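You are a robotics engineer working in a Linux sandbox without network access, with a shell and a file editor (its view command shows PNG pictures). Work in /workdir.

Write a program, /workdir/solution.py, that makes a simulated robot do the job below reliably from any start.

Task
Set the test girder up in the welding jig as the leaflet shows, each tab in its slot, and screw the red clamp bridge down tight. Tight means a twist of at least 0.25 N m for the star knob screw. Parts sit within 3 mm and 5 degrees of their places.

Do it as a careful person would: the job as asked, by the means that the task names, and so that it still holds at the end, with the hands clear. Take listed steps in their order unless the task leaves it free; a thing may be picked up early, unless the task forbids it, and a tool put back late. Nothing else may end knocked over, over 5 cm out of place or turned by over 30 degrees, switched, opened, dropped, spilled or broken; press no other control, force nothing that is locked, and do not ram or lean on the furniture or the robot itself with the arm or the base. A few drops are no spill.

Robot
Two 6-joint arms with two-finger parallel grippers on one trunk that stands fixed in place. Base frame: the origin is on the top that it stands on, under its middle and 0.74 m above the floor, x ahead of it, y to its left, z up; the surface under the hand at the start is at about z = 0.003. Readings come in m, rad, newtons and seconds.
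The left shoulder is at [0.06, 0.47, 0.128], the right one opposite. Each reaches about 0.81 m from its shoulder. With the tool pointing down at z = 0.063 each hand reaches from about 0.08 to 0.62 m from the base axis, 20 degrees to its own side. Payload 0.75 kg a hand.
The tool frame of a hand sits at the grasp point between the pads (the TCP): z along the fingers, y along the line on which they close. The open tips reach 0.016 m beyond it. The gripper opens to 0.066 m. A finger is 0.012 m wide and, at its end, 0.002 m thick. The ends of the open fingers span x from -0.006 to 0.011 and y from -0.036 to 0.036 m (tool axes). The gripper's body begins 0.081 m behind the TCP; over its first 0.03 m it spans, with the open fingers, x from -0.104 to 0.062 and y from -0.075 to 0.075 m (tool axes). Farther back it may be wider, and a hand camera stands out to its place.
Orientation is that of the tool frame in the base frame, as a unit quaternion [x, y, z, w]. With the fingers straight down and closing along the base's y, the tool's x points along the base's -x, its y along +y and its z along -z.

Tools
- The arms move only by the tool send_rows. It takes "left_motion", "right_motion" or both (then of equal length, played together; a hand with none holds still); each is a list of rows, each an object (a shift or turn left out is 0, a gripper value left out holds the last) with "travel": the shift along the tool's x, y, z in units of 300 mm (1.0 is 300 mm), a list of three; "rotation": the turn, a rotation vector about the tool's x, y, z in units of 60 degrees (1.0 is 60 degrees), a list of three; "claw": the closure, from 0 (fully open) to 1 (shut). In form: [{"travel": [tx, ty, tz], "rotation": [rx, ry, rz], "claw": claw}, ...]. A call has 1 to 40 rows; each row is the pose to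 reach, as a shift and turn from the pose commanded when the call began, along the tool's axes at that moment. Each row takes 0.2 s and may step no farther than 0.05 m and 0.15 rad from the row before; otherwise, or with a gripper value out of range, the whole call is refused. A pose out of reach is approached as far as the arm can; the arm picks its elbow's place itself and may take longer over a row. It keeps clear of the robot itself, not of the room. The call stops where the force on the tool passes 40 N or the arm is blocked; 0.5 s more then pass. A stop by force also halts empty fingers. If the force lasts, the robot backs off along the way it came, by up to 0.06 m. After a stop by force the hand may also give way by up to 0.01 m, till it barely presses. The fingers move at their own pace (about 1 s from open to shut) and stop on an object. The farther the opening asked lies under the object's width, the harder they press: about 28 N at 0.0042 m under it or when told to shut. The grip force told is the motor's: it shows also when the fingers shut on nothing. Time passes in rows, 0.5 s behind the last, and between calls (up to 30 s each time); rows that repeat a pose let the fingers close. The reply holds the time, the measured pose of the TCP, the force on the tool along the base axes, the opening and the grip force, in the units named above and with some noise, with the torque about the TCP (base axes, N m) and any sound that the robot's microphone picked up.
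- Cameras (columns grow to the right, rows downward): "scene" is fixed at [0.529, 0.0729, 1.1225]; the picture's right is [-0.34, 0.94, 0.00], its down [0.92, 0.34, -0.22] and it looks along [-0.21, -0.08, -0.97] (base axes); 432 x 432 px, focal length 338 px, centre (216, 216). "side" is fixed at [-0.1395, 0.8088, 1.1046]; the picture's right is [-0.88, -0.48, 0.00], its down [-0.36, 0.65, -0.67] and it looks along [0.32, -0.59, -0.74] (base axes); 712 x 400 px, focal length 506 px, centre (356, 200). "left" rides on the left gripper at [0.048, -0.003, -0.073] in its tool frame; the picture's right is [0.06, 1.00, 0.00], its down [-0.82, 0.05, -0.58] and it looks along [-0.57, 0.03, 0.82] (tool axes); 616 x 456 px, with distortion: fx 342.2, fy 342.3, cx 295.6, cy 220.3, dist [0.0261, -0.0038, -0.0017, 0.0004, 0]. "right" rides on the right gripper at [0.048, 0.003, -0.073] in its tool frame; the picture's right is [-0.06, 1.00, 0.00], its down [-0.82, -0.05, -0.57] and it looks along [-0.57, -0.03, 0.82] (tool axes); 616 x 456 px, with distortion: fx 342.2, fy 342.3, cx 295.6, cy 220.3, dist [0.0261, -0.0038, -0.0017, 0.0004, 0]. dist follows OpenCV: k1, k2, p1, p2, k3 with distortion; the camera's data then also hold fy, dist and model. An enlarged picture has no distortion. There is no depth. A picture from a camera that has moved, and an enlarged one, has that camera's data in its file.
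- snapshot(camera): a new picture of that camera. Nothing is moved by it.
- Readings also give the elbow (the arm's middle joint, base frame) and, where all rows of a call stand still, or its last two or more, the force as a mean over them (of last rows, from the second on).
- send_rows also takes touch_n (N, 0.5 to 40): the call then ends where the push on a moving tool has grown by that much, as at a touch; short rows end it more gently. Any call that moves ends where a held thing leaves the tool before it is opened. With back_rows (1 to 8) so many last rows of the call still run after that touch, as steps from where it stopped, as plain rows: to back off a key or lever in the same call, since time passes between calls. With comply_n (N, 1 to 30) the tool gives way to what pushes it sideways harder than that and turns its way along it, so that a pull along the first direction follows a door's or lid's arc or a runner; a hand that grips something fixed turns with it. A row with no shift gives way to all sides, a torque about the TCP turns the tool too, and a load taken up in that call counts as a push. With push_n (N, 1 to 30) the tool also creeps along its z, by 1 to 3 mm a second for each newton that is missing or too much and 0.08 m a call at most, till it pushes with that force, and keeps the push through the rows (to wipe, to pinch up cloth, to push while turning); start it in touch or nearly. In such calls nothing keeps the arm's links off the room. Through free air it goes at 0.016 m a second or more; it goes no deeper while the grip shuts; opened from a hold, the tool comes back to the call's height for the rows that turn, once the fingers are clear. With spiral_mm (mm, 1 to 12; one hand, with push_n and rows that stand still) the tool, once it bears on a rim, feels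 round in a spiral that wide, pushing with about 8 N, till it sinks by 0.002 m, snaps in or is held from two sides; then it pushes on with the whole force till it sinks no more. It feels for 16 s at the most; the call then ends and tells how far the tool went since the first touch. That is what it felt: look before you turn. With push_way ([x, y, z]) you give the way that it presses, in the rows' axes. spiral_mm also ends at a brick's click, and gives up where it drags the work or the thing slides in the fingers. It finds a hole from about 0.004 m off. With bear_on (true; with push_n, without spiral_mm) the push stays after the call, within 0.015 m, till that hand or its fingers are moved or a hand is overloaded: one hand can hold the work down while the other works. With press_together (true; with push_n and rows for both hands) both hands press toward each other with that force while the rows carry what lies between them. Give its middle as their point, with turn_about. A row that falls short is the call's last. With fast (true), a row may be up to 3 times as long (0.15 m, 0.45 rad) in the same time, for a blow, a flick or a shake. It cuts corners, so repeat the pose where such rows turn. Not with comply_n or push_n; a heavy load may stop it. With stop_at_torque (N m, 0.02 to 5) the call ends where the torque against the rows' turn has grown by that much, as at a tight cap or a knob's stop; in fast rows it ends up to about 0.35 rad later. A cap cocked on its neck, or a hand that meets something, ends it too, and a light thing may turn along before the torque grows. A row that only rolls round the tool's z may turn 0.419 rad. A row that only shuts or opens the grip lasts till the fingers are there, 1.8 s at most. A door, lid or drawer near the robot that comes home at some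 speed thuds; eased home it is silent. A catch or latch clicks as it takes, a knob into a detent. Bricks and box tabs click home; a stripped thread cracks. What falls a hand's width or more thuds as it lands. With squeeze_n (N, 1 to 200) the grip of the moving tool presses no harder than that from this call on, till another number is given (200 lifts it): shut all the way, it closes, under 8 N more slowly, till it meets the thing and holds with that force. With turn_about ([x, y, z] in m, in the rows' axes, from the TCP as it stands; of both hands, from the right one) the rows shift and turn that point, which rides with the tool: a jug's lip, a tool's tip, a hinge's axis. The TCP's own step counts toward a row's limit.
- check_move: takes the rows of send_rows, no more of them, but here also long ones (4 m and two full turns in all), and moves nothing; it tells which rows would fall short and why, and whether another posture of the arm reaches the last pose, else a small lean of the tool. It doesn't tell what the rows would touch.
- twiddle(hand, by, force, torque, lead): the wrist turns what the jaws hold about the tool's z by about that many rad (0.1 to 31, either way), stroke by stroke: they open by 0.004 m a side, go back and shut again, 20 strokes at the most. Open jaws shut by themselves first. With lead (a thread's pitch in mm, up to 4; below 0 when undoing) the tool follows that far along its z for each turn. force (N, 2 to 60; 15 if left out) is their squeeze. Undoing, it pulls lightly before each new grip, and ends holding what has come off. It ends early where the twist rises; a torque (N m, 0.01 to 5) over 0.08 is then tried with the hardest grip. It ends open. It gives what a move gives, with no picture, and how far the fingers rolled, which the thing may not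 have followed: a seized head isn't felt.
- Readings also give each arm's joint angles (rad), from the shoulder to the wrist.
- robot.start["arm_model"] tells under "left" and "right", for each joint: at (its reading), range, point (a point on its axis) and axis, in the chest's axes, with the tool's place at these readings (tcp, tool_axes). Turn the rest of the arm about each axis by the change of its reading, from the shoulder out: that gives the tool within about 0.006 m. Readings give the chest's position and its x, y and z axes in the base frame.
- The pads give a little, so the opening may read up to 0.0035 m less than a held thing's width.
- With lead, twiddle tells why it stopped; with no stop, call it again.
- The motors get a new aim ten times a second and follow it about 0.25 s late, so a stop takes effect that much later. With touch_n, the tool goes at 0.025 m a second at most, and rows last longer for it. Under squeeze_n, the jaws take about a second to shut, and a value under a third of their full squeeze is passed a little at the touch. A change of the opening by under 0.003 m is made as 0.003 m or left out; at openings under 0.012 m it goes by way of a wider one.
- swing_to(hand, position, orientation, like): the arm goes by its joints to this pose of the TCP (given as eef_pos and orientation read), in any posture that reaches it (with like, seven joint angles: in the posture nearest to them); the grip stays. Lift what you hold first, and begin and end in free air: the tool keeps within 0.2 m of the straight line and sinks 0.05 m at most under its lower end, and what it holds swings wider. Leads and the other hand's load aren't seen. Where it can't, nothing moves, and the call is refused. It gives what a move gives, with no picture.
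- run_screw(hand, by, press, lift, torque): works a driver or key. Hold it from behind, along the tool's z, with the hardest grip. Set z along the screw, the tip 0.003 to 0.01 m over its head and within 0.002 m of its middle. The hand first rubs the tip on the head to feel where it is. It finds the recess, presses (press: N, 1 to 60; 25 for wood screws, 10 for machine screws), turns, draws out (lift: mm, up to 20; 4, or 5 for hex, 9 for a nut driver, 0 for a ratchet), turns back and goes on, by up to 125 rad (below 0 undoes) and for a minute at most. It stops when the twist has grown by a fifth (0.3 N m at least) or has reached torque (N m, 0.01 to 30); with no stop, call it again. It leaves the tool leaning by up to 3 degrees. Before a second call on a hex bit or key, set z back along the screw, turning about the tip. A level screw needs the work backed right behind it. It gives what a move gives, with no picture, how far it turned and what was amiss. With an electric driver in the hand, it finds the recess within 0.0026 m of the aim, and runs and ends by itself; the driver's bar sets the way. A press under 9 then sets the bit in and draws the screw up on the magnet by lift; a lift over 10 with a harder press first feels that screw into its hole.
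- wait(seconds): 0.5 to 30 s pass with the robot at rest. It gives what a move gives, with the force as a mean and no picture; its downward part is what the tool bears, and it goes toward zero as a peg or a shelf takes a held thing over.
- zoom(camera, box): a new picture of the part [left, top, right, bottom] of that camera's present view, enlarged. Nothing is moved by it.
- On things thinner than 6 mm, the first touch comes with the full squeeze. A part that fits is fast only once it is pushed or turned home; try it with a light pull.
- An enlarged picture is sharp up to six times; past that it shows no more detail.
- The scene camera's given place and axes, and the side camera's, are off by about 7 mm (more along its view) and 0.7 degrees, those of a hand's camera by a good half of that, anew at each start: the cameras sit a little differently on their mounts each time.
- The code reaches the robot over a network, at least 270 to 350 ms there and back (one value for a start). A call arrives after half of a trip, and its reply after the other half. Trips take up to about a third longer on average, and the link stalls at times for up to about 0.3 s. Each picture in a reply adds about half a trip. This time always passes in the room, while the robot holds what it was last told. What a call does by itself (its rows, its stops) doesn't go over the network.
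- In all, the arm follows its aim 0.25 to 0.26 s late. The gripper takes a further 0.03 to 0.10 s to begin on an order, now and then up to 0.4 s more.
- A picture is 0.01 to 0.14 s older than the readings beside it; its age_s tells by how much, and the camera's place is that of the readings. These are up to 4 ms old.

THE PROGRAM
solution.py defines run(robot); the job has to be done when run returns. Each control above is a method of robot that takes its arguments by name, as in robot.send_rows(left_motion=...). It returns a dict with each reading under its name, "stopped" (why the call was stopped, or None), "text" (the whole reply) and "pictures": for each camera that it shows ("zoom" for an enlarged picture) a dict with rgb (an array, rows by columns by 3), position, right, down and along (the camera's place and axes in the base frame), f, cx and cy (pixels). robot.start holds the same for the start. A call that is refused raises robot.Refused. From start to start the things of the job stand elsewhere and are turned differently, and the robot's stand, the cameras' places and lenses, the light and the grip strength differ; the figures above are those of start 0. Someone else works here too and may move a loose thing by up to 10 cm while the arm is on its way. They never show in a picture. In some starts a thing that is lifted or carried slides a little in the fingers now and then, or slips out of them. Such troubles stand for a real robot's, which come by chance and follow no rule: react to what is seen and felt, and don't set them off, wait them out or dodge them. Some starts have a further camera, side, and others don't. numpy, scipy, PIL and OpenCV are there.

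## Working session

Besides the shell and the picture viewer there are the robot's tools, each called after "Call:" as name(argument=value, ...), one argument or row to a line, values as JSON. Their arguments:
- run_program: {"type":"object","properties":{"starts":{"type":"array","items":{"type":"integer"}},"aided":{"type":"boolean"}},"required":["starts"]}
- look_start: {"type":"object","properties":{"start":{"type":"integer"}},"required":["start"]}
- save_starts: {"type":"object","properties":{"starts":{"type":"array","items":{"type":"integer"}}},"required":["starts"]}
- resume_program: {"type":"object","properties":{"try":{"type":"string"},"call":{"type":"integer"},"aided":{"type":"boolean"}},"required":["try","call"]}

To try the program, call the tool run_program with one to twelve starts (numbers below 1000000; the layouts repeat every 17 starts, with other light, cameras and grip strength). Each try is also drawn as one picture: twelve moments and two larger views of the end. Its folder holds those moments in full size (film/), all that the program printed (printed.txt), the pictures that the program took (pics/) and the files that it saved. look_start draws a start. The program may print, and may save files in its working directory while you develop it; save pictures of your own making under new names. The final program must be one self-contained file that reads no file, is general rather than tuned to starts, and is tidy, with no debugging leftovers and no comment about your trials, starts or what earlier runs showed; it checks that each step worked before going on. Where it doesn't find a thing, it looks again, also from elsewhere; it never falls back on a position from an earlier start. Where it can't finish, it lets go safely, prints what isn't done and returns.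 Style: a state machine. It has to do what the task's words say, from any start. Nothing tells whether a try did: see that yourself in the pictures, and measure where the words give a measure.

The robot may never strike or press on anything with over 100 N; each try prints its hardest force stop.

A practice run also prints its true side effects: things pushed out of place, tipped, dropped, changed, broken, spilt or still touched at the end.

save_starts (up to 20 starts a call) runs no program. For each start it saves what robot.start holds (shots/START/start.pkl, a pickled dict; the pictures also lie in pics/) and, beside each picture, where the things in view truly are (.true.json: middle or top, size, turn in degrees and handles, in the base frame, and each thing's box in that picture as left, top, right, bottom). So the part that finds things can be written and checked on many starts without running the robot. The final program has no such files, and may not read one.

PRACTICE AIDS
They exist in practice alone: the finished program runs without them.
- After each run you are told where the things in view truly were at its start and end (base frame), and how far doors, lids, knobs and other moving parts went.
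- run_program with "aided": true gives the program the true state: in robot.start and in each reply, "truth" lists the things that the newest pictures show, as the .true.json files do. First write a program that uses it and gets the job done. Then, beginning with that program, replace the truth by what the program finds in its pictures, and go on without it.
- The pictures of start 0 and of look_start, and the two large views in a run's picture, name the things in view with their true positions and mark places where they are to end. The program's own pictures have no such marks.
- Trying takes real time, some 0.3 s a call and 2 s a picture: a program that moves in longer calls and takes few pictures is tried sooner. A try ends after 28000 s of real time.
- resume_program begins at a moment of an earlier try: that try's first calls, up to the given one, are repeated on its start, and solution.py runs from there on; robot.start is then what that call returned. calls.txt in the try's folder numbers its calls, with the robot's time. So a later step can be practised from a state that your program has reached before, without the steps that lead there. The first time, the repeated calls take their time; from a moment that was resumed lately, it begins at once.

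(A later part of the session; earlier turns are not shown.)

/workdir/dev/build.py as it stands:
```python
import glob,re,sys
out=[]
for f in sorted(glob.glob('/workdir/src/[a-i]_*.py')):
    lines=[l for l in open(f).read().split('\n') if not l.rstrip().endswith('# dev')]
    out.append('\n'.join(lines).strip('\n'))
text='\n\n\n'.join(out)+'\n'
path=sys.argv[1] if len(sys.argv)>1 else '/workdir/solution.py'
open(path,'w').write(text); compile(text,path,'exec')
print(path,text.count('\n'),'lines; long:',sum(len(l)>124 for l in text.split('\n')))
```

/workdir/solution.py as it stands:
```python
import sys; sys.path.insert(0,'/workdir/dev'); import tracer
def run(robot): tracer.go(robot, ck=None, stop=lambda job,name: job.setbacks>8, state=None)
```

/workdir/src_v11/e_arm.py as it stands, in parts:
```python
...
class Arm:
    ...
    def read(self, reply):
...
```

```bash
cd /workdir; cat src/h_crew.py src/f_world.py
```

```text
from g_plan import *  # dev

# ---------------------------------------------------------------- both arms in the room

CEILING = Body(boxes(((-300, 900), (-900, 900), (0, 130)), grain=400), np.eye(4))
PATCH = Shape(PLAIN, 10)
PATCH.box((-55, 55), (-55, 55), (20, 40))
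PATCH.done(60)


class Crew:
    """Gets the arms about and looks at things."""

    def __init__(self, robot):
        self.robot = robot
        self.arms = [Arm(robot, hand) for hand in HANDS]
        self.world = World([arm.foot for arm in self.arms])
        self.scene, self.last_seen = None, {}

    def other(self, arm):
        return self.arms[arm is self.arms[0]]

    def obstacles(self, arm):
        return self.world.bodies(arm.load) + self.other(arm).bodies()

    def travel(self, arm, q):
        """Bring an arm to joint readings; the other one goes to rest if it is in the way."""
        if np.abs(arm.q - q).max() < 0.02:
            return
        other = self.other(arm)
        keep = (25 if min(len(a.sightings) for a in self.arms) > 3 else 55) * MM
        path = route(arm, q, self.obstacles(arm), keep)
        if not path and not other.load and q is not arm.rest:
            self.travel(other, other.rest)
        path = path or route(arm, q, self.obstacles(arm), keep) or route(arm, q, self.obstacles(arm), keep / 2)
        if not path:
            raise Trouble(f"there is no free way for the {arm.hand} arm")
        arm.untrim()
        arm.follow(path, 0.03 if arm.load else 0.04)

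    def make_way(self, arm, joints):
        """Send the other arm to rest if it is empty and near any of these postures."""
        other = self.other(arm)
        there = [body for q in joints for body in arm.bodies(q)]
        if not other.load and clearance(other, other.q, there, 45 * MM) < 45 * MM:
            self.travel(other, other.rest)

    def scene_view(self):
        """A sharp view of the whole table from the fixed camera, with the arms out of the way."""
        for arm in self.arms:
            self.travel(arm, arm.rest)
        whole = self.robot.snapshot(camera="scene")["pictures"]["scene"]
        view, tiles = View(whole), []
        half = min(view.width, view.height) // 6
        for x, y in itertools.product((0.1, 0.45), (-0.55, -0.2, 0.15, 0.5)):
            centre = np.clip(view.project(np.array([x, y, 0.0])), half, (view.width - half, view.height - half))
            box = [int(v) for v in np.r_[centre - half, centre + half]]
            tiles.append(self.robot.zoom(camera="scene", box=box)["pictures"]["zoom"])
        self.scene = self.from_afar(mosaic(whole, tiles, 3))
        return self.scene

    def from_afar(self, view):
        view.cov = spread((7, 7, 12), 0.7, view.pose[:3, :3])
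        view.blind = [body for arm in self.arms for body in arm.bodies()]
        return view

    def overviews(self):
        """Views of the whole table, from one camera after another."""
        yield self.scene_view()
        yield self.scene_view()
        if "side" in self.robot.start["pictures"]:
            yield self.from_afar(View(self.robot.snapshot(camera="side")["pictures"]["side"]))
        for arm in self.arms:
            q = arm.solve(pose((0.3, arm.side * 0.2, 0.38), rot(Y * 150 * DEG)))
            if q is not None:
                self.travel(arm, q)
                yield arm.look()

    def sight(self, arm, target, size=None):
        """A hand's view, with its pose and the arm's model corrected by the fixture nearest to the target.

        An empty hand that has not moved since it took its bearings from the jig keeps them.
        """
        view = arm.look(target if size else None, size)
        view.blind += self.other(arm).bodies()
        if arm.bearings and np.abs(arm.bearings[0] - view.q).max() < 4e-4:
            view.cov = arm.bearings[1]
            return view
        world, below = self.world, [np.r_[target[:2], 5 * MM]]
        fixtures = sorted(world.fixtures, key=lambda body: body.shape.distance(apply(inv(body.pose), below), 1))
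        if np.trace(view.cov[:3, :3]) > (8 * MM) ** 2:
            fixtures = fixtures[:1]
            self.place_by_rings(view)
        for fixture in fixtures:
            if world.anchor(view, fixture):
                if not arm.load:
                    arm.learn(view, view.cov + spread(0.8, 0.2) * (fixture is not world.jig))
                if not arm.load and fixture is world.jig:
                    arm.bearings = view.q, view.cov
                break
        arm.trim(view)
        return view

    def place_by_rings(self, view):
        jig = self.world.jig
        pairs = ring_pairs(view, jig.pose)
        if pairs:
            fit = fit_points(view, apply(jig.pose, pairs[0]), pairs[1], view.eye, view.cov)
            view.pose, view.cov = fit.unmoved(view.pose), 4 * fit.cov + spread(1, 0.3)

    def look_at(self, arm, subject, merit, distances, elevations, obstacles=(), stay=True):
        """Bring a hand's camera to the best place from which it sees the subject; returns whether there is one."""
        options = outlooks(arm, subject.middle, distances, elevations) + [arm.q] * stay
        q = vantage(arm, options, merit, subject, self.obstacles(arm) + list(obstacles), 35 * MM)
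        if q is not None:
            self.travel(arm, q)
            if arm.width < OPEN - 4 * MM:
                arm.spread_fingers(OPEN)
        return q is not None

    def nearest_arms(self, point):
        return sorted(self.arms, key=lambda arm: norm(point - arm.chain.shoulder))

    def surround(self, point):
        """Views of a place from three sides."""
        place, views = Body(PATCH, pose(point * (1, 1, 0))), []

        def merit(q):
            way = arm.camera(q)[:3, 3] - place.middle
            apart = min([angle(way, view.eye - place.middle) for view in views] + [1.0])
            return (apart > 0.4) * apart ** 3 * math.exp(-0.4 * norm((q - arm.q) * LEVERS) - 0.3 * abs(q[3]))

        for arm in np.repeat(self.nearest_arms(point), 3):
            if len(views) < 3 and self.look_at(arm, place, merit, (0.27, 0.33), (40, 55), stay=False):
                views.append(self.sight(arm, place.middle, 0.25))
        return views

    def examine(self, part, pick=None):
        """Find a part again from near by, if possible near the stance that picks it; returns whether it is there."""
        arms = [pick.arm, self.other(pick.arm)] if pick else self.nearest_arms(part.spot)
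        faces, seen = unit(1 / part.shape.half), False

        def merit(q):
            broadside = min(1.0, np.abs(unit(arm.camera(q)[:3, 3] - part.spot) @ part.pose[:3, :3]) @ faces / 0.5)
            effort = 0.7 * norm((q - near) * LEVERS) + 0.3 * abs(q[5] - near[5]) + 0.5 * abs(q[3])
            return broadside ** 2 * math.exp(-effort)

        for arm in () if part.doubtful and part.shape.paint == PLAIN else arms:
            near = pick.q if pick and arm is pick.arm else arm.q
            if self.look_at(arm, part, merit, (0.24, 0.3), (40, 55, 70)):
                seen = self.world.review(self.sight(arm, part.spot), part)
                break
        if not seen and not self.world.refind(self.surround(part.spot), part, 0.13):
            self.forget(part)
        part.doubtful = False
        return part in self.world.parts

    def forget(self, part):
        self.world.parts.remove(part)
        if not part.doubtful:
            self.last_seen[part.kind] = part.spot

    def settle_doubts(self):
        for part in [part for part in self.world.parts if part.doubtful]:
            self.examine(part)

    def seek(self, kind):
        """Look for a missing part round the place where one of its kind was last, and then all over the table."""
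        spot = self.last_seen.get(kind)
        if spot is not None and self.world.missing(kind):
            self.world.parts += self.world.find(self.surround(spot), kind, spot, 0.13, 1)
        self.sweep([kind], spot)

    def watch(self, arm, subject, postures):
        """Bring the other hand's camera to where it sees the subject from the side on which the fingers close."""
        observer, closing = self.other(arm), arm.tool(postures[0])[:3, 1]
        own = unit(subject.middle - arm.camera(postures[0])[:3, 3])
        toe = apply(subject.pose, subject.toes).mean(0, keepdims=True)
        hiders = [part for part in self.world.parts if part.seat and arm.load.kind is SCREW]

        def merit(q):
            eye = observer.camera(q)[:3, 3]
            ray = subject.middle - eye
            aspect = 0.3 * norm(np.cross(own, unit(ray))) ** 2 + (closing @ unit(ray)) ** 2
            effort = 0.25 * norm((q - observer.q) * LEVERS) + 0.1 * abs(q[3]) + 0.15 * (q is not observer.q)
            hidden = any(part.hides(eye, toe, 3 * MM)[0] for part in hiders)
            return aspect / max(norm(ray), 0.26) * math.exp(-effort - 2 * hidden)

        self.look_at(observer, subject, merit, (0.26, 0.33, 0.42), (25, 38, 52),
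                     [body for q in postures for body in arm.bodies(q)])

    def sweep(self, kinds, hint):
        """Search the table with the hands' cameras until no part of these kinds is missing, the likely places first."""
        world = self.world
        across = world.jig.place[1] + np.arange(-0.55, 0.56, 0.05)
        cells = np.array(list(itertools.product(np.arange(0, 0.71, 0.05), across, [35 * MM])))
        weight = 1.0 + 4 * ~self.scene.sees(cells, world.bodies())
        for fixture in world.fixtures:
            weight += 3 * fixture.hides(self.scene.eye, cells * (1, 1, 0))
        for body in world.stand + [world.leaflet] * bool(world.leaflet):
            weight *= ~body.hides(body.middle + Z, cells * (1, 1, 0.3))
        if world.block:
            weight *= 1 + 4 * (np.linalg.norm(cells - world.block.middle, axis=1) < 0.4)
        if hint is not None:
            weight *= 1 + 50 * np.exp(-np.linalg.norm((cells - hint)[:, :2], axis=1) / 0.08)
        apart = np.linalg.norm(cells[:, None] - cells, axis=2)
        while weight.any() and any(map(world.missing, kinds)):
            cell = (np.exp(-(apart / 0.09) ** 2) @ weight * (weight > 0)).argmax()
            for arm in self.nearest_arms(cells[cell]):
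                if self.look_at(arm, Body(DISC.shape, pose(cells[cell])),
                                lambda q: math.exp(-0.5 * norm((q - arm.q) * LEVERS) - 0.5 * abs(q[3])),
                                (0.3, 0.36), (50, 70), stay=False):
                    view = self.sight(arm, cells[cell])
                    world.find_missing(view, cells[cell], 0.22)
                    weight[view.sees(cells, world.bodies()) & (apart[cell] < 0.17)] = 0
                    self.settle_doubts()
                    break
            weight[apart[cell] < 0.06] = 0

    def calibrate(self, arm):
        """Learn an arm's faults from views of the jig, each taken where its camera's pose is least known."""
        for roll in (0, 1.2, -1.2):
            self.travel(arm, np.r_[arm.rest[:5], roll])
            if arm.learn_fingers():
                break
        else:
            raise Trouble(f"the {arm.hand} camera does not make out its fingers")
        jig, views = self.world.jig, []
        options = outlooks(arm, jig.place, (0.27, 0.36), (45, 65, 85), (0, 60, 120, 180, 240, 300))
        options = [q for q in options if room(arm.bodies(q)[:3], [CEILING], 30 * MM) >= 30 * MM]
        noise = np.linalg.inv(spread(1, 0.3))

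        def merit(q):
            if not arm.sightings:
                return math.exp(-abs(q[3]) - 0.2 * abs(q[5])) * arm.camera(q)[2, 3]
            return np.linalg.slogdet(np.eye(6) + arm.doubt(q) @ noise)[1] * math.exp(-0.1 * norm((q - arm.q) * LEVERS))

        for _ in range(12):
            q = vantage(arm, options, merit, jig, self.obstacles(arm), 60 * MM)
            if q is None or len(arm.sightings) >= 6:
                break
            options = [option for option in options if np.abs(option - q).max() > 0.25]
            self.travel(arm, q)
            known = len(arm.sightings)
            view = self.sight(arm, jig.place)
            views += [view] * (len(arm.sightings) > known)
        if len(views) < 4:
            raise Trouble(f"the {arm.hand} camera does not make out the jig")
        return views
from e_arm import *  # dev

# ---------------------------------------------------------------- what is known of the table

NEEDED = {DISC: 6, STUD: 1, BOTTOM_FLANGE: 1, WEB: 1, STIFFENER: 4, END_PLATE: 2, TOP_FLANGE: 1, BRIDGE: 1, SCREW: 2}
TABLE, TABLE_RADIUS, TABLE_SIDE = np.array([0.3, 0.0, 0.0]), 0.85, 0.62
UPRIGHT_PLATES = (WEB, STIFFENER, END_PLATE)
LIKELY_JOINTLY, LIKELY, SURE = 0.33, 0.4, 0.56
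SCREW_STANDS = 103


class Part(Body):
    """A part with the covariance of its pose; `seat` is its place in the jig once it sits there.

    It is `doubtful` as long as it has only been made out poorly, or in an odd pose.
    """

    def __init__(self, kind, at, cov):
        super().__init__(kind.shape, at, kind.name)
        self.kind, self.cov, self.seat, self.failures, self.doubtful = kind, cov, None, [], False

    @property
    def spot(self):
        return apply(self.pose, self.kind.spot)

    def twin_near(self, at):
        return self.kind.twin_near(self.pose, at)

    def spinless(self, cov):
        """A covariance without the turn that leaves a round part as it is, but for that of its lobes."""
        axis = np.r_[0, 0, 0, self.pose[:3, 2]] * self.kind.round
        keep = np.eye(6) - np.outer(axis, axis)
        return keep @ cov @ keep + np.outer(axis, axis) * (self.kind.spin / 2) ** 2

    def loose(self, shift, turn):
        return self.spinless(spread(shift, turn))

    def near(self, cov, odds=0):
        """A guess at its pose: a pose, a covariance about the spot and the logarithm of the odds against it."""
        return self.pose, cov, odds

    def wobble(self, at, lean=0.0):
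        """The covariance, about the spot, of the play that the part has in its seat."""
        lean = lean or (0.8 if self.kind in UPRIGHT_PLATES else 0.1)
        play = spread((0.6, 0.6, 0.15), (lean, lean / 3, 0.4), at[:3, :3])
        return self.spinless(repivot(play, at[:3, 3], apply(at, self.kind.spot)))

    def stands(self, at):
        """Guesses at how it stands in a seat: squarely, or, for a plate, tipped to either side."""
        tips = [at @ pose(turn=tipped(X, lean)) for lean in (-10, 10) if self.kind in UPRIGHT_PLATES]
        return [(at, self.wobble(at), 0)] + [(tip, self.wobble(tip, 2.5), 6) for tip in tips]

    @property
    def leans(self):
        return bool(self.seat) and angle(self.pose[:3, 2], Z) > 1 * DEG


class Gate:
    """A shift from a seat at which a part is lined up to within `play`; a seated part may `guide` it."""

    def __init__(self, shift, play, guide=None):
        self.shift, self.play, self.guide = np.array(shift, float) * MM, play * MM, guide


class Seat:
    """A place for a part on a body, or on the table, with the gates on the way in.

    A part that stands higher than `proud` over it has not gone in.
< truncated lines 318-374 >
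        return [body for body in (self.jig, self.rack, self.block) if body]

    def bodies(self, *without):
        known = self.fixtures + [self.leaflet] * bool(self.leaflet) + self.stand + self.parts
        return [body for body in known if body not in without]

    def missing(self, kind):
        return NEEDED[kind] - sum(part.kind is kind for part in self.parts)

    def find_jig(self, view):
        pairs = ring_pairs(view)
        if pairs:
            model, seen = (p[:, :2] @ (1, 1j) for p in (pairs[0], view.on_level(pairs[1], JIG_TOP)))
            turn = np.angle(np.vdot(model - model.mean(), seen - seen.mean()))
            place = seen.mean() - np.exp(1j * turn) * model.mean()
            self.jig = Body(JIG, yawed((place.real, place.imag, JIG_TOP), turn), "jig")
            self.steps = leaflet_steps(self.jig)

    def anchor(self, view, fixture):
        """Correct a view's pose and covariance by a fixture and what sits in it; returns whether that worked."""
        bodies = [fixture] + [p for p in self.parts if p.seat and p.kind is not SCREW and fixture is self.jig]
        doubt = view.doubt_at(fixture.middle)
        fit = align([view], bodies, self.bodies(*bodies), fixture.middle, doubt)
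        if fit.amount < 12 or fit.support < 0.3:
            return False
        view.pose = fit.unmoved(view.pose)
        view.cov = repivot(np.linalg.inv(0.75 * np.linalg.inv(doubt) + 0.25 * np.linalg.inv(fit.cov)), fit.pivot, view.eye)
        return True

    def track(self, views, part, *guesses, slack=(), least=0.38):
        """Fit a part to views from the likeliest of some guesses.

        Returns the fit; False where the views do not bear the part out, and None where they show too little of it.
        """
        others = self.bodies(part)
        taken = [explained(view, others) for view in views]
        guesses = [(at @ spin, cov, odds + 2 * bool(spin[0, 1])) for at, cov, odds in guesses for spin in part.kind.spins]
        fits = [(align(views, [Body(part.shape, at)], others, apply(at, part.kind.spot), cov, taken, slack), at, odds)
                for at, cov, odds in guesses]
        if fits[0][0].extent < 12:
            return None
        fit, at, _ = max(fits, key=lambda entry: entry[0].merit - entry[2])
        if fit.support < least:
            return False
        part.pose, part.cov = fit.moved(at), fit.cov + part.loose(0.15, 0.3)
        if len(views) == 1:
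            part.cov += along_ray(views[0].eye, part.spot, 8 * norm(part.spot - views[0].eye))
        return fit

    def check_seated(self, views, *kinds):
        """Measure how the seated parts of some kinds lie within their play, and whether a plate has tipped.

        The views' poses are corrected by them.
        """
        for part in [part for kind in kinds for part in self.seated(kind)]:
            square = blend(part.seat.pose, slid_to(part.seat.pose, part.pose), 0.8)
            guesses = [part.near(part.wobble(part.pose, 2.5))] * part.leans + part.stands(square)
            fit = self.track(views, part, *guesses, slack=[view.slack(part.spot) for view in views])
            if fit and angle(part.pose[:3, 2], Z) < 4 * DEG:
                part.pose = slid_to(square, part.pose)
                for view, slip, doubt in zip(views, fit.slips, fit.doubts):
                    view.pose = nudged(view.pose, -slip, fit.pivot)
                    view.cov = repivot(doubt, fit.pivot, view.eye)

    def find_fixtures(self, view):
        self.block = self.block or self.find_fixture(view, BLOCK, "block", (-110, -40, 26), WOOD, 0.25)
        self.leaflet = self.leaflet or self.find_fixture(view, LEAFLET, "leaflet", (9, -90, 16), BLACK, 0.3, 1.0)
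        if not self.rack:
            self.rack = self.find_fixture(view, RACK, "rack", (50, 100, 10), WOOD, 0.15)
            self.parts += [Part(kind, self.rack.pose @ place, None) for kind, place in RACK_PLACES if self.rack]

    def find_missing(self, view, centre=TABLE, radius=TABLE_RADIUS):
        for kind in (BRIDGE, STUD, DISC, SCREW, BOTTOM_FLANGE, TOP_FLANGE, WEB, END_PLATE, STIFFENER):
            if self.missing(kind) and (self.rack or kind.shape.paint != PLAIN):
                self.parts += self.find([view], kind, centre, radius)

    def find_fixture(self, view, shape, name, spot, paint, least, swing=math.pi):
        spot, others = np.array(spot) * MM, self.bodies()
        rests, best = [(yawed((0, 0, 0), -swing) @ pose(-spot * (1, 1, 0)), 2 * swing)], (least, None)
        for guess in hunt(view, shape, spot, rests, TABLE, TABLE_RADIUS, others, paint, most=6):
            body = Body(shape, guess)
            cov = spread((4, 4, 1), (0.5, 0.5, 2)) + along_ray(view.eye, body.middle, 6)
            fit = align([view], [body], others, body.middle, cov)
            body = Body(shape, levelled(fit.moved(guess), view.eye, spot, 0), name)
            if fit.support > best[0] and fit.amount > 25 and room([body], self.fixtures, 0) > -5 * MM:
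                best = (fit.support, body)
        return best[1]

    def sockets(self, kind):
        """The poses of a part that stands in a hole, a stand or a seat."""
        jig = [self.jig.pose @ at(*hole) for hole in JIG_HOLES]
        block = [[self.block.pose @ at(*hole) for hole in holes] if self.block else []
                 for holes in (BLOCK_HOLES, SCREW_HOLES)]
        if kind in (DISC, STUD):
            return jig + block[0]
        seats = [seat.pose for seat in self.open_seats() if seat.kind is kind]
        if kind is SCREW:
            return seats + [hole @ at(z=SCREW_STANDS - hole[2, 3] / MM) for hole in block[1] + jig]
        return seats + [self.rack.pose @ place for owner, place in RACK_PLACES if owner is kind and self.rack]

    def berths(self, part, toward, least=20 * MM):
        """Free places where a part can wait on its way toward a point, the cheapest first."""
        kind, seats = part.kind, []
        if kind in (DISC, STUD):
            seats += [Seat(kind, self.jig, at(*hole), [OVER_HOLE]) for hole in JIG_HOLES]
            seats += [Seat(kind, self.block, at(*hole), [OVER_HOLE]) for hole in BLOCK_HOLES if self.block]
        elif kind is SCREW and self.block:
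            seats += [Seat(kind, self.block, at(x, y, SCREW_STANDS), [Gate((0, 0, 44), 0.8)]) for x, y, _ in SCREW_HOLES]
        elif kind is BRIDGE and self.block:
            seats += [Seat(kind, self.block, at(x, y, z, ALONG), cost=1.5) for x, z in ((-5, 46), (-170, 26))
                      for y in (-60, -90)]
        elif self.rack:
            seats += [Seat(kind, self.rack, place, [Gate((0, 0, 20), 0.6)]) for owner, place in RACK_PLACES if owner is kind]
        others = [other for other in self.parts if other is not part]
        seats = [seat for seat in seats if all(Body(kind.shape, seat.pose).distance(o, 5 * MM) > 4 * MM for o in others)]
        rng, obstacles, spots = np.random.default_rng(len(part.failures)), self.bodies(part), []
        rests = [rest for rest, _ in kind.rests if kind is BRIDGE or len(kind.rests) == 1 or rest[2, 2] < 0.9]
        for _ in range(600):
            place = (rng.uniform(0.1, 0.5), rng.uniform(-0.42, 0.42) * rng.choice((0.3, 1)), 0)
            spot = yawed(place, rng.uniform(0, 2 * math.pi)) @ rests[max(0, rng.integers(-2, len(rests)))]
            if len(spots) < 60 and room([Body(kind.shape, shifted(spot, Z * 20 * MM))], obstacles, 19 * MM) > 18 * MM \
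                    and all(Body(kind.shape, spot).distance(o, 19 * MM) > 18 * MM for o in obstacles):
                spots.append(Seat(kind, None, spot, cost=1.5 if spot[2, 2] > -0.9 else 6))
        for seat in seats + spots:
            seat.cost += norm(seat.pose[:3, 3] - toward) + norm(seat.pose[:3, 3] - part.place)
        return sorted((seat for seat in seats + spots if norm(seat.pose[:3, 3] - part.place) >= least),
                      key=lambda seat: seat.cost)

    def open_seats(self):
        """The empty seats of the leaflet's first step that is not done."""
        taken = [part.seat for part in self.parts]
        return next(filter(None, ([seat for seat in step if seat not in taken] for step in self.steps)), [])

    def seated(self, kind):
        return [part for part in self.parts if part.seat and part.kind is kind]

    def guided(self, seat, guide):
        """A seat's pose, moved as far as the seated part of the guiding kind is off its own seat."""
        for part in self.seated(guide):
            return slid_to(seat.pose, slid_to(part.seat.pose, part.pose) @ inv(part.seat.pose) @ seat.pose)
        return seat.pose

    def claim(self, part):
        """Count a part as seated if it sits in an open seat; a plate may be tipped there."""
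        for seat in self.open_seats():
            if seat.kind is part.kind and not part.seat:
                home = self.guided(seat, seat.gates[-1].guide)
                at = part.twin_near(home)
                step = gap(np.eye(4), inv(home) @ at)
                tipped_over = part.kind in UPRIGHT_PLATES and 4 * DEG < abs(step[3]) < 16 * DEG
                if norm(step[:2]) < 2.3 * MM and abs(step[2]) < 2.3 * MM and norm(step[3 + tipped_over:]) < 4.2 * DEG:
                    part.seat, part.pose = seat, at if tipped_over else slid_to(home, at)
        return bool(part.seat)

    def settle(self, part, eye):
        """Slide a part along the line of sight until it lies on whatever is under it."""
        ray = (eye - part.spot) / (eye[2] - part.spot[2])
        part.pose = shifted(part.pose, -ray * part.bottom)
        for _ in range(40):
            if room([part], self.fixtures, 0) > -3.5 * MM:
                break
            part.pose = shifted(part.pose, ray * 2 * MM)

    def guesses(self, view, kind, centre, radius, most):
        """Poses that a part may have by one view, each with whether it would stand in a hole."""
        others, levels = self.bodies(), (0, 0.028) if view.near else (0,)
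        lying = hunt(view, kind.shape, kind.spot, kind.rests, centre, radius, others, levels=levels, most=9 + 3 * most)
        leaning = hunt(view, kind.shape, kind.spot, kind.propped, centre, radius, others, levels=levels[-1:], most=8)
        guesses = [(guess, False) for guess in lying + leaning if abs(guess[1, 3] - self.jig.place[1]) < TABLE_SIDE]
        for socket in self.sockets(kind):
            colours = view.colours(view.project(apply(socket, kind.shape.filling)))
            if norm((socket[:3, 3] - centre)[:2]) < radius and view.shows(kind.shape.paint, colours).mean() > 0.35:
                guesses += [(socket @ spin, True) for spin in kind.spins]
        return guesses

    def find(self, views, kind, centre=TABLE, radius=TABLE_RADIUS, most=None):
        """Parts of a kind that some views show near a place and that are not known yet, the surest first."""
        others, most, several = self.bodies(), most or self.missing(kind), len(views) > 1
        taken, scored = [explained(view, others) for view in views], []

        def lay(part, seen, shift, turn, depth=0):
            part.cov = part.loose(shift, turn) + along_ray(seen[0].eye, part.spot, depth)
            fit = align(seen, [part], others, part.spot, part.cov)
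            part.pose = fit.moved(part.pose)
            return fit

        by_edges = several and kind.shape.paint == PLAIN
        for guess in slabs(views, taken, kind.shape, centre, radius) if by_edges else ():
            part = Part(kind, guess, None)
            lay(part, views, 1.5, 3)
            scored.append((credit(views, part, others, taken), part))
        for view in () if any(merit > SURE for merit, _ in scored) else views:
            for guess, standing in self.guesses(view, kind, centre, radius, most):
                part = Part(kind, guess, None)
                play = (2, 4 if kind is SCREW else 1) if standing else (3, (5, 5, 7), 10)
                fit = lay(part, [view], *play)
                if several and fit.support > 0.3:
                    lay(part, sorted(views, key=lambda each: each is not view), *(play if standing else (1, 6, 12)))
                usual = standing or (kind.shape.paint != PLAIN and np.allclose(guess[2, :3], kind.rests[0][0][2, :3]))
                merit = credit(views, part, others, taken) * (1 + 0.1 * usual - 0.02 * fit.strain * (not several))
                part.doubtful = not several and (merit < SURE or not usual)
                if not standing and not view.near:
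                    self.settle(part, view.eye)
                scored.append((merit, part))
        scored.sort(key=lambda entry: -entry[0])
        for (_, part), turn in itertools.product(scored[:4 * several], [np.eye(4), *kind.lookalikes]):
            part = Part(kind, part.pose @ turn, None)
            lay(part, views, 2, 4)
            scored.append((credit(views, part, others, taken), part))
        found = []
        for merit, part in sorted(scored, key=lambda entry: -entry[0]):
            if merit < (LIKELY_JOINTLY if several and not by_edges else LIKELY) or len(found) == most:
                break
            sight = unit(part.spot - views[0].eye)
            if all((several or norm(np.cross(sight, other.spot - views[0].eye)) > 16 * MM)
                   and part.distance(other, 0) > -5 * MM and norm(part.spot - other.spot) > 5 * MM
                   for other in found + self.parts):
                part.merit = merit  # dev
                found.append(part)
        return found

    def refind(self, views, part, *radii):
        """Look for a known part anew, farther and farther round where it was; returns whether it is found."""
        self.parts.remove(part)
        found = next(filter(None, (self.find(views, part.kind, part.spot, radius, 1) for radius in radii)), None)
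        self.parts.append(part)
        if found:
            part.pose, part.cov = found[0].pose, found[0].cov
            self.follow(views, part, part.near(part.cov))
        return bool(found)

    def review(self, view, part):
        """Find a part again in a near view, and correct its neighbours; returns whether it is there."""
        resting = spread((2, 2, 0.7), (1.5, 1.5, 3))
        for other in self.parts:
            if other is not part and not other.seat and other.distance(part, 0.08) < 0.08:
                self.follow([view], other, other.near(resting if other.shape.paint == PLAIN else other.loose(2, 3)))
        if part.shape.paint == PLAIN:
            return self.follow([view], part, part.near(resting), part.near(part.loose(3, 4), 5))
        return self.refind([view], part, 0.03, 0.15)

    def follow(self, views, part, *guesses, **options):
        """Track a loose part; where it lies on the bare table, that tells how far off it is."""
        seen = self.track(views, part, *guesses, **options)
        if seen and abs(part.bottom) < 7 * MM and all(part.distance(body, 3 * MM) == 3 * MM for body in self.fixtures):
            self.settle(part, views[0].eye)
        return seen
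```

```bash
cd /workdir; python dev/build.py /tmp/built.py; awk 'length>120 {print FILENAME": "FNR": "length}' src/*.py | wc -l; awk 'length>124 {print FILENAME": "FNR": "length}' src/*.py; head -40 /tmp/built.py; cat > dev/unused.py <<'E'
import ast,sys,collections,re
src=open(sys.argv[1]).read(); t=ast.parse(src)
defs=collections.defaultdict(list); uses=collections.Counter()
for n in ast.walk(t):
    if isinstance(n,(ast.FunctionDef,ast.ClassDef)): defs[n.name].append(n.lineno)
    elif isinstance(n,ast.Name):
        if isinstance(n.ctx,ast.Load): uses[n.id]+=1
    elif isinstance(n,ast.Attribute):
        if isinstance(n.ctx,ast.Load): uses[n.attr]+=1
        else: defs['.'+n.attr].append(n.lineno)
    elif isinstance(n,ast.alias): defs[(n.asname or n.name).split('.')[0]].append(0)
for n in t.body:
    if isinstance(n,ast.Assign):
        for x in ast.walk(n):
            if isinstance(x,ast.Name) and isinstance(x.ctx,ast.Store): defs[x.id].append(n.lineno)
for k,v in defs.items():
    if not uses[k.lstrip('.')] and not k.startswith('__'): print('unused',k,v)
for f in ast.walk(t):
    if isinstance(f,ast.FunctionDef):
        st={x.id for x in ast.walk(f) if isinstance(x,ast.Name) and isinstance(x.ctx,ast.Store)}|{a.arg for a in f.args.args+f.args.kwonlyargs}
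        ld={x.id for x in ast.walk(f) if isinstance(x,ast.Name) and isinstance(x.ctx,ast.Load)}
        for k in st-ld-{'_','self'}: print('local',f.name,f.lineno,k)
top=[n.name for n in t.body if isinstance(n,(ast.FunctionDef,ast.ClassDef))]
print('dups',[k for k,c in collections.Counter(top).items() if c>1])
E
python dev/unused.py /tmp/built.py; grep -n "#" /tmp/built.py | cut -c1-170
```

```text
/tmp/built.py 3295 lines; long: 2
26
src/d_vision.py: 485: 127
src/f_world.py: 238: 125
"""Sets the test girder up in the welding jig, in the leaflet's order, and screws the clamp bridge down.

Things are found and measured by fitting edge models to pictures. The jig serves as the reference from which each
arm learns where its camera and fingers truly are. The state machine is the class Job, at the end of this file.
"""
import contextlib
import functools
import itertools
import math

import cv2
import numpy as np
from scipy.sparse.csgraph import dijkstra
from scipy.spatial import ConvexHull
from scipy.spatial.transform import Rotation

MM = 1e-3
DEG = math.pi / 180
X, Y, Z = np.eye(3)
HANDS = ("left", "right")


class Trouble(Exception):
    """A step did not work; the message says what was noticed."""


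# ---------------------------------------------------------------- poses

def rot(vector):
    return cv2.Rodrigues(np.array(vector, float))[0]


def rotvec(matrix):
    return Rotation.from_matrix(matrix).as_rotvec()


def pose(place=(0, 0, 0), turn=None):
    out = np.eye(4)
    out[:3, 3] = place
    if turn is not None:
unused jacobian [146]
dups []
27:# ---------------------------------------------------------------- poses
110:# ---------------------------------------------------------------- arm kinematics
175:# ---------------------------------------------------------------- shapes
380:# ---------------------------------------------------------------- the fixtures and the robot
496:# The robot lets no hand into this cylinder round an arm's foot.
500:# ---------------------------------------------------------------- the parts
697:# ---------------------------------------------------------------- pictures
1011:# ---------------------------------------------------------------- finding things anywhere in a picture
1291:# ---------------------------------------------------------------- one arm
1297:# Standard deviations of what is unknown: joint offsets, sag, the base's shift and tilt, the camera's mount.
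1300:# How far the command leads a joint that comes to rest going down, and going up; what each N m on the shoulder adds.
1349:    # -- the learnt model
1445:    # -- its bodies
1471:    # -- its camera
1491:    # -- its moves
1671:# ---------------------------------------------------------------- what is known of the table
2042:# ---------------------------------------------------------------- ways through the air
2112:# ---------------------------------------------------------------- places to look from
2143:# ---------------------------------------------------------------- picking and placing
2145:# The bridge and fallen plates may be taken a little askew if need be; they come square as the fingers close.
2275:# ---------------------------------------------------------------- from hand to hand
2334:# ---------------------------------------------------------------- pushing
2356:# ---------------------------------------------------------------- the next move
2526:# ---------------------------------------------------------------- both arms in the room
2775:# ---------------------------------------------------------------- the job
2779:# The wrist's own friction counts in its reading, so both lie above the 0.25 N m that the screws need.
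2809:    # -- getting to know the place
2897:    # -- one part
3097:        # Fingertips that reach past the part's underside touch down first; it then falls that little way.
3146:    # -- the screws
3219:    # -- endings and mishaps
```

```bash
cd /workdir; sed -n 108,172p src/a_geom.py; grep -n "jacobian" -r src dev/*.py | head; awk 'length>120 {print FILENAME":"FNR": "$0}' src/*.py
```

```text
# ---------------------------------------------------------------- arm kinematics

class Chain:
    """The six joints of one arm: waist, shoulder, elbow, forearm roll, wrist pitch, wrist roll."""

    def __init__(self, model, chest):
        live = [i for i, axis in enumerate(model["axis"]) if any(axis)]
        points = np.array(model["point"])[live] + chest
        self.live = live
        self.range = np.array(model["range"])[live]
        self.mirror = np.where([1, 0, 0, 1, 0, 1], np.sign(model["axis"][0][2]), 1.0)
        self.shoulder = points[1]
        upper = points[2] - points[1]
        self.upper = norm(upper)
        self.crook = angle(upper, Z) * np.sign(upper @ np.cross(model["axis"][1], Z)) - model["at"][1]
        self.fore = norm(points[4] - points[2])
        self.hand = norm(np.array(model["tcp"]) + chest - points[4])

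    def joints(self, reading):
        return np.array(reading)[self.live] * self.mirror

    def frames(self, q):
        """The tool's pose, and a point and the axis of each joint."""
        waist = rot(Z * q[0])
        elbow = self.shoulder + waist @ rot(Y * (q[1] + self.crook)) @ Z * self.upper
        fore = waist @ rot(Y * (q[1] + q[2]))
        wrist = elbow + fore[:, 2] * self.fore
        rolled = fore @ rot(Z * q[3])
        tool = rolled @ rot(Y * q[4]) @ rot(Z * q[5])
        points = np.array([self.shoulder, self.shoulder, elbow, wrist, wrist, wrist])
        axes = np.array([Z, waist[:, 1], waist[:, 1], fore[:, 2], rolled[:, 1], tool[:, 2]])
        return pose(wrist + tool[:, 2] * self.hand, tool), points, axes

    def forward(self, q):
        return self.frames(q)[0]

    def jacobian(self, q):
        tool, points, axes = self.frames(q)
        return np.vstack([np.cross(axes, tool[:3, 3] - points).T, axes.T])

    def inverse(self, tool, near=None):
        """The joints for a tool pose, elbow up and wrist as in `near`; None where it is out of reach."""
        arm = tool[:3, 3] - tool[:3, 2] * self.hand - self.shoulder
        out, reach = math.hypot(arm[0], arm[1]), norm(arm)
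        bend = (reach ** 2 - self.upper ** 2 - self.fore ** 2) / (2 * self.upper * self.fore)
        if abs(bend) >= 1:
            return None
        bend = math.acos(bend)
        lean = math.atan2(out, arm[2]) - math.atan2(self.fore * math.sin(bend), self.upper + self.fore * math.cos(bend))
        waist = math.atan2(arm[1], arm[0])
        w = (rot(Z * waist) @ rot(Y * (lean + bend))).T @ tool[:3, :3]
        pitch = math.atan2(math.hypot(w[0, 2], w[1, 2]), w[2, 2])
        roll, spin = math.atan2(w[1, 2], w[0, 2]), math.atan2(w[2, 1], -w[2, 0])
        arm_joints = [waist, lean - self.crook, bend + self.crook]
        plain = np.array(arm_joints + [roll, pitch, spin])
        flipped = np.array(arm_joints + [wrap(roll + math.pi), -pitch, wrap(spin + math.pi)])
        if near is None or norm(plain - near) <= norm(flipped - near):
            return plain
        return flipped


def read_pose(reply, hand):
    return pose(reply[hand + "_eef_pos"], Rotation.from_quat(reply[hand + "_orientation"]).as_matrix())
src/a_geom.py:146:    def jacobian(self, q):
dev/fric2.py:20:            J=np.linalg.inv(A.chain.jacobian(q)); p=A.chain.forward(q)[:3,3]
dev/t2.py:13:        tau=c.jacobian(q).T@np.r_[r[h+'_ft_force'],r[h+'_torque']]
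dev/t22.py:10:        tau=c.jacobian(q).T@np.r_[r[h+'_ft_force'],r[h+'_torque']]
src/b_shape.py:119:                                  s[:, 16] * np.where(crease, 0.05 if self.paint == BLACK else 0.6, 1.0), s[:, 17]])[keep]]
src/c_models.py:118: POLE = columns((50, (0, 0), (0, 60)), (34, (0, 60), (0, 100)), (24, (0, 100), (-165, 530)), (50, (-165, 530), (-130, 750)))
src/d_vision.py:153:         rows, self.pixels, self.normal, self.weight, self.length, self.pull, self.source = map(np.concatenate, zip(*parts))
src/d_vision.py:303:     lines = [guess + np.outer(np.r_[-3:-0.2:0.08, 0.25:3:0.08], way) for way in np.vstack([ways, np.eye(len(ways))[:3]])]
src/d_vision.py:320:     """For each row of `borne`, the mean support of some edge samples; both plain and painted ones have to be borne out."""
src/d_vision.py:384:     allowed = cv2.dilate(view.shows(shape.paint if paint is None else paint, chart.rgb).astype(np.uint8), np.ones((3, 3)))
src/d_vision.py:389:         places = places[(np.linalg.norm((places - centre)[:, :2], axis=1) < radius) & (np.abs(places[:, 0] - 0.33) < 0.45)]
src/d_vision.py:470:         ends = np.vstack([[[0, 0], [1, 1]], *(each.reshape(-1, 2) for each in found if each is not None)]).reshape(-1, 2, 2)
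src/d_vision.py:477:         cells = self.chart.cells(ends[..., :1, :] + span[..., None, :] * np.linspace(0.08, 0.92, 6)[:, None]) + Chart.RIM
src/d_vision.py:485:         depths = (normals @ (other.view.eye - self.view.eye))[:, None] / (np.einsum("ike,je->ijk", self.rays, normals) + 1e-12)
src/d_vision.py:518:     for (number, (a, b)), axis in itertools.product(enumerate(spars(strokes, centre, radius, 2 * half.max())), range(3)):
src/e_arm.py:180:         points = np.vstack([apply(body.pose, body.shape.cloud) for body in self.fingers(tool, width) + [Body(PALM, tool)]])
src/e_arm.py:350:         commands = [np.r_[start[:5], angle] for angle in np.linspace(start[5], to, count + 1)[1:]] + [np.r_[start[:5], to]]
src/e_arm.py:359:         """Guesses at the held part's pose: as it was, slid and turned between the pads, pushed up there, or as first taken.
src/f_world.py:152:         view.cov = repivot(np.linalg.inv(0.75 * np.linalg.inv(doubt) + 0.25 * np.linalg.inv(fit.cov)), fit.pivot, view.eye)
src/f_world.py:162:         guesses = [(at @ spin, cov, odds + 2 * bool(spin[0, 1])) for at, cov, odds in guesses for spin in part.kind.spins]
src/f_world.py:233:             seats += [Seat(kind, self.block, at(x, y, SCREW_STANDS), [Gate((0, 0, 44), 0.8)]) for x, y, _ in SCREW_HOLES]
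src/f_world.py:238:             seats += [Seat(kind, self.rack, place, [Gate((0, 0, 20), 0.6)]) for owner, place in RACK_PLACES if owner is kind]
src/f_world.py:240:         seats = [seat for seat in seats if all(Body(kind.shape, seat.pose).distance(o, 5 * MM) > 4 * MM for o in others)]
src/g_plan.py:246:     """How near the fingers of two hands at one part come while either opens and backs off; 0 if a palm is in the way."""
src/g_plan.py:248:     for back, (still, moving) in itertools.product(np.array([0, 0.2, 0.4, 0.7, 1]) * HANDOVER_BACK, (grips, grips[::-1])):
src/g_plan.py:305:         tool = first = pose(np.r_[part.middle[:2], part.bottom + (height + abs(lean) / 12) * MM] - turn @ FINGERTIPS, turn)
src/g_plan.py:308:         path = [shifted(tool, step) for step in (Z * SHOVE_RISE, Z * 15 * MM, 0, shift / 2, shift, shift + Z * SHOVE_RISE)]
src/g_plan.py:320:     """Chooses the next move: straight to a seat, by way of a berth or the other hand, or to get a thing out of the way."""
src/g_plan.py:361:             for pick in sorted((pick for arm in self.arms for pick in start.shortlist(arm)), key=lambda pick: pick.cost):
src/i_job.py:184:                                part.near(part.loose(5, 6), 5), least=0.27 if pick.grip.width < 8 * MM else 0.38) is False:grep: src/__pycache__/a_geom.cpython-313.pyc: binary file matches
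```

```bash
cd /workdir; p(){ sed -n "$2p" src/$1.py; echo ---; }; p b_shape 116,120; p d_vision 152,154; p d_vision 302,304; p d_vision 383,390; p d_vision 469,486; p d_vision 517,519; p e_arm 179,181; p e_arm 349,362; p g_plan 245,249; p g_plan 303,309; p g_plan 359,363; cat dev/ed.py
```

```text
        crease = (a > 0) & (b > 0) & ~marking
        keep = np.where(marking, a > 0.2, np.where(crease, np.minimum(a, b) > 0.15, np.maximum(a, b) > 0))
        rows = [np.column_stack([s[:, :6], s[:, 12:15], np.where(crease, PLAIN, s[:, 15]),
                                 s[:, 16] * np.where(crease, 0.05 if self.paint == BLACK else 0.6, 1.0), s[:, 17]])[keep]]
        for base, radius, low, high, paint, weight, pitch in self.flanks:
---
            parts.append((rows, pixels, normal, weight, length, pull, np.full(len(rows), number)))
        rows, self.pixels, self.normal, self.weight, self.length, self.pull, self.source = map(np.concatenate, zip(*parts))
        self.views, self.points, self.paint = views, rows[:, :3], rows[:, 9]
---
    ways = np.linalg.eigh(slopes.T @ (slopes * edges.weight[:, None]))[1].T
    lines = [guess + np.outer(np.r_[-3:-0.2:0.08, 0.25:3:0.08], way) for way in np.vstack([ways, np.eye(len(ways))[:3]])]
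    return [guess] + [start for line in lines for start in promising(edges, slopes, guess, line, reach, 1.3, 1)]
---
    strides = np.array(maps.strides)
    allowed = cv2.dilate(view.shows(shape.paint if paint is None else paint, chart.rgb).astype(np.uint8), np.ones((3, 3)))
    pixels = (np.argwhere(allowed)[:, ::-1] + 0.5) / chart.shrink - 0.5
    found = []
    for (rest, period), level in itertools.product(rests if len(pixels) else (), levels):
        places = view.on_level(pixels, level + apply(rest, spot)[2])
        places = places[(np.linalg.norm((places - centre)[:, :2], axis=1) < radius) & (np.abs(places[:, 0] - 0.33) < 0.45)]
        places = places[view.sees(places, others)]
---
        found = [cv2.createLineSegmentDetector().detect(shade.clip(0, 255).astype(np.uint8))[0] for shade in shades]
        ends = np.vstack([[[0, 0], [1, 1]], *(each.reshape(-1, 2) for each in found if each is not None)]).reshape(-1, 2, 2)
        borne, length = self.along(ends)
        self.rays = view.rays(ends[np.argsort(-length * (borne - 0.2))[:100]]).reshape(-1, 2, 3)

    def along(self, ends):
        """How well lines between pairs of pixels are borne out, and their lengths."""
        span = ends[..., 1, :] - ends[..., 0, :]
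        cells = self.chart.cells(ends[..., :1, :] + span[..., None, :] * np.linspace(0.08, 0.92, 6)[:, None]) + Chart.RIM
        cells = cells.clip(0, np.array(self.layers.shape[:0:-1]) - 1)
        way = (np.rint(bearing(span) * 8 / math.pi).astype(int) + 4) % 8
        return self.layers[way[..., None], cells[..., 1], cells[..., 0]].mean(-1), np.linalg.norm(span, axis=-1)

    def cuts(self, other):
        """The ends of the lines in space in which each straight edge meets each one of another view."""
        normals = np.cross(other.rays[:, 0], other.rays[:, 1])
        depths = (normals @ (other.view.eye - self.view.eye))[:, None] / (np.einsum("ike,je->ijk", self.rays, normals) + 1e-12)
        return self.view.eye + depths[..., None] * self.rays[:, None]
---
    poses, sources = [], []
    for (number, (a, b)), axis in itertools.product(enumerate(spars(strokes, centre, radius, 2 * half.max())), range(3)):
        way, across = unit(b - a), np.delete(half, axis).max()
---
            return False
        points = np.vstack([apply(body.pose, body.shape.cloud) for body in self.fingers(tool, width) + [Body(PALM, tool)]])
        return (np.linalg.norm((points - self.footing)[points[:, 2] < GUARD_HEIGHT, :2], axis=1) < GUARD_RADIUS).any()
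---
        count = int(abs(to - start[5]) / pace) + 1
        commands = [np.r_[start[:5], angle] for angle in np.linspace(start[5], to, count + 1)[1:]] + [np.r_[start[:5], to]]
        batch = min(40, int(3 / pace))
        for first in range(0, count + 1, batch):
            cut = self.send(commands[first:first + batch], **options)
            if cut:
                return cut
        return None

    def slides(self, odds):
        """Guesses at the held part's pose: as it was, slid and turned between the pads, pushed up there, or as first taken.

        The pads keep it square to them, so what it seems to be askew is halved each time.
        """
---
def finger_gap(*grips):
    """How near the fingers of two hands at one part come while either opens and backs off; 0 if a palm is in the way."""
    least = 9 * MM
    for back, (still, moving) in itertools.product(np.array([0, 0.2, 0.4, 0.7, 1]) * HANDOVER_BACK, (grips, grips[::-1])):
        tools = shifted(still.tool, Z), shifted(moving.tool, Z) @ pose(-Z * back)
---
    for side, lean, height in itertools.product((1, -1), (0, -25, 25), (2, 6, 12)):
        turn = axes_from(side * way, -Z) @ tipped(Y, lean)
        tool = first = pose(np.r_[part.middle[:2], part.bottom + (height + abs(lean) / 12) * MM] - turn @ FINGERTIPS, turn)
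        while min(finger.distance(part, 3 * MM) for finger in Arm.fingers(tool, 0)) < 2 * MM:
            tool = shifted(tool, -way * 2 * MM)
        path = [shifted(tool, step) for step in (Z * SHOVE_RISE, Z * 15 * MM, 0, shift / 2, shift, shift + Z * SHOVE_RISE)]
        if tool is not first and all(room(Arm.fingers(at, 0), obstacles, 1 * MM) > 0.5 * MM for at in path):
---
        if limit > HANDOVER + 2:
            places = [place for arm in self.arms for place in end.shortlist(arm)]
            for pick in sorted((pick for arm in self.arms for pick in start.shortlist(arm)), key=lambda pick: pick.cost):
                cost = pick.cost + part.failures.count((pick.arm, pick.grip))
                onward = cheapest_handover(part, pick.arm, pick.grip, places, limit - cost)
---
import os
def sub(path, old, new, count=1):
    path=os.path.join('/workdir',path if '.' in path else 'src/'+path+'.py'); s=open(path).read()
    assert old in s, (path, old)
    open(path,'w').write(s.replace(old,new,count))
def cut(path, start, end, new):
    path=os.path.join('/workdir',path if '.' in path else 'src/'+path+'.py'); s=open(path).read(); i=s.index(start); j=s.index(end,i) if end else len(s)
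    open(path,'w').write(s[:i]+new+s[j:])
```

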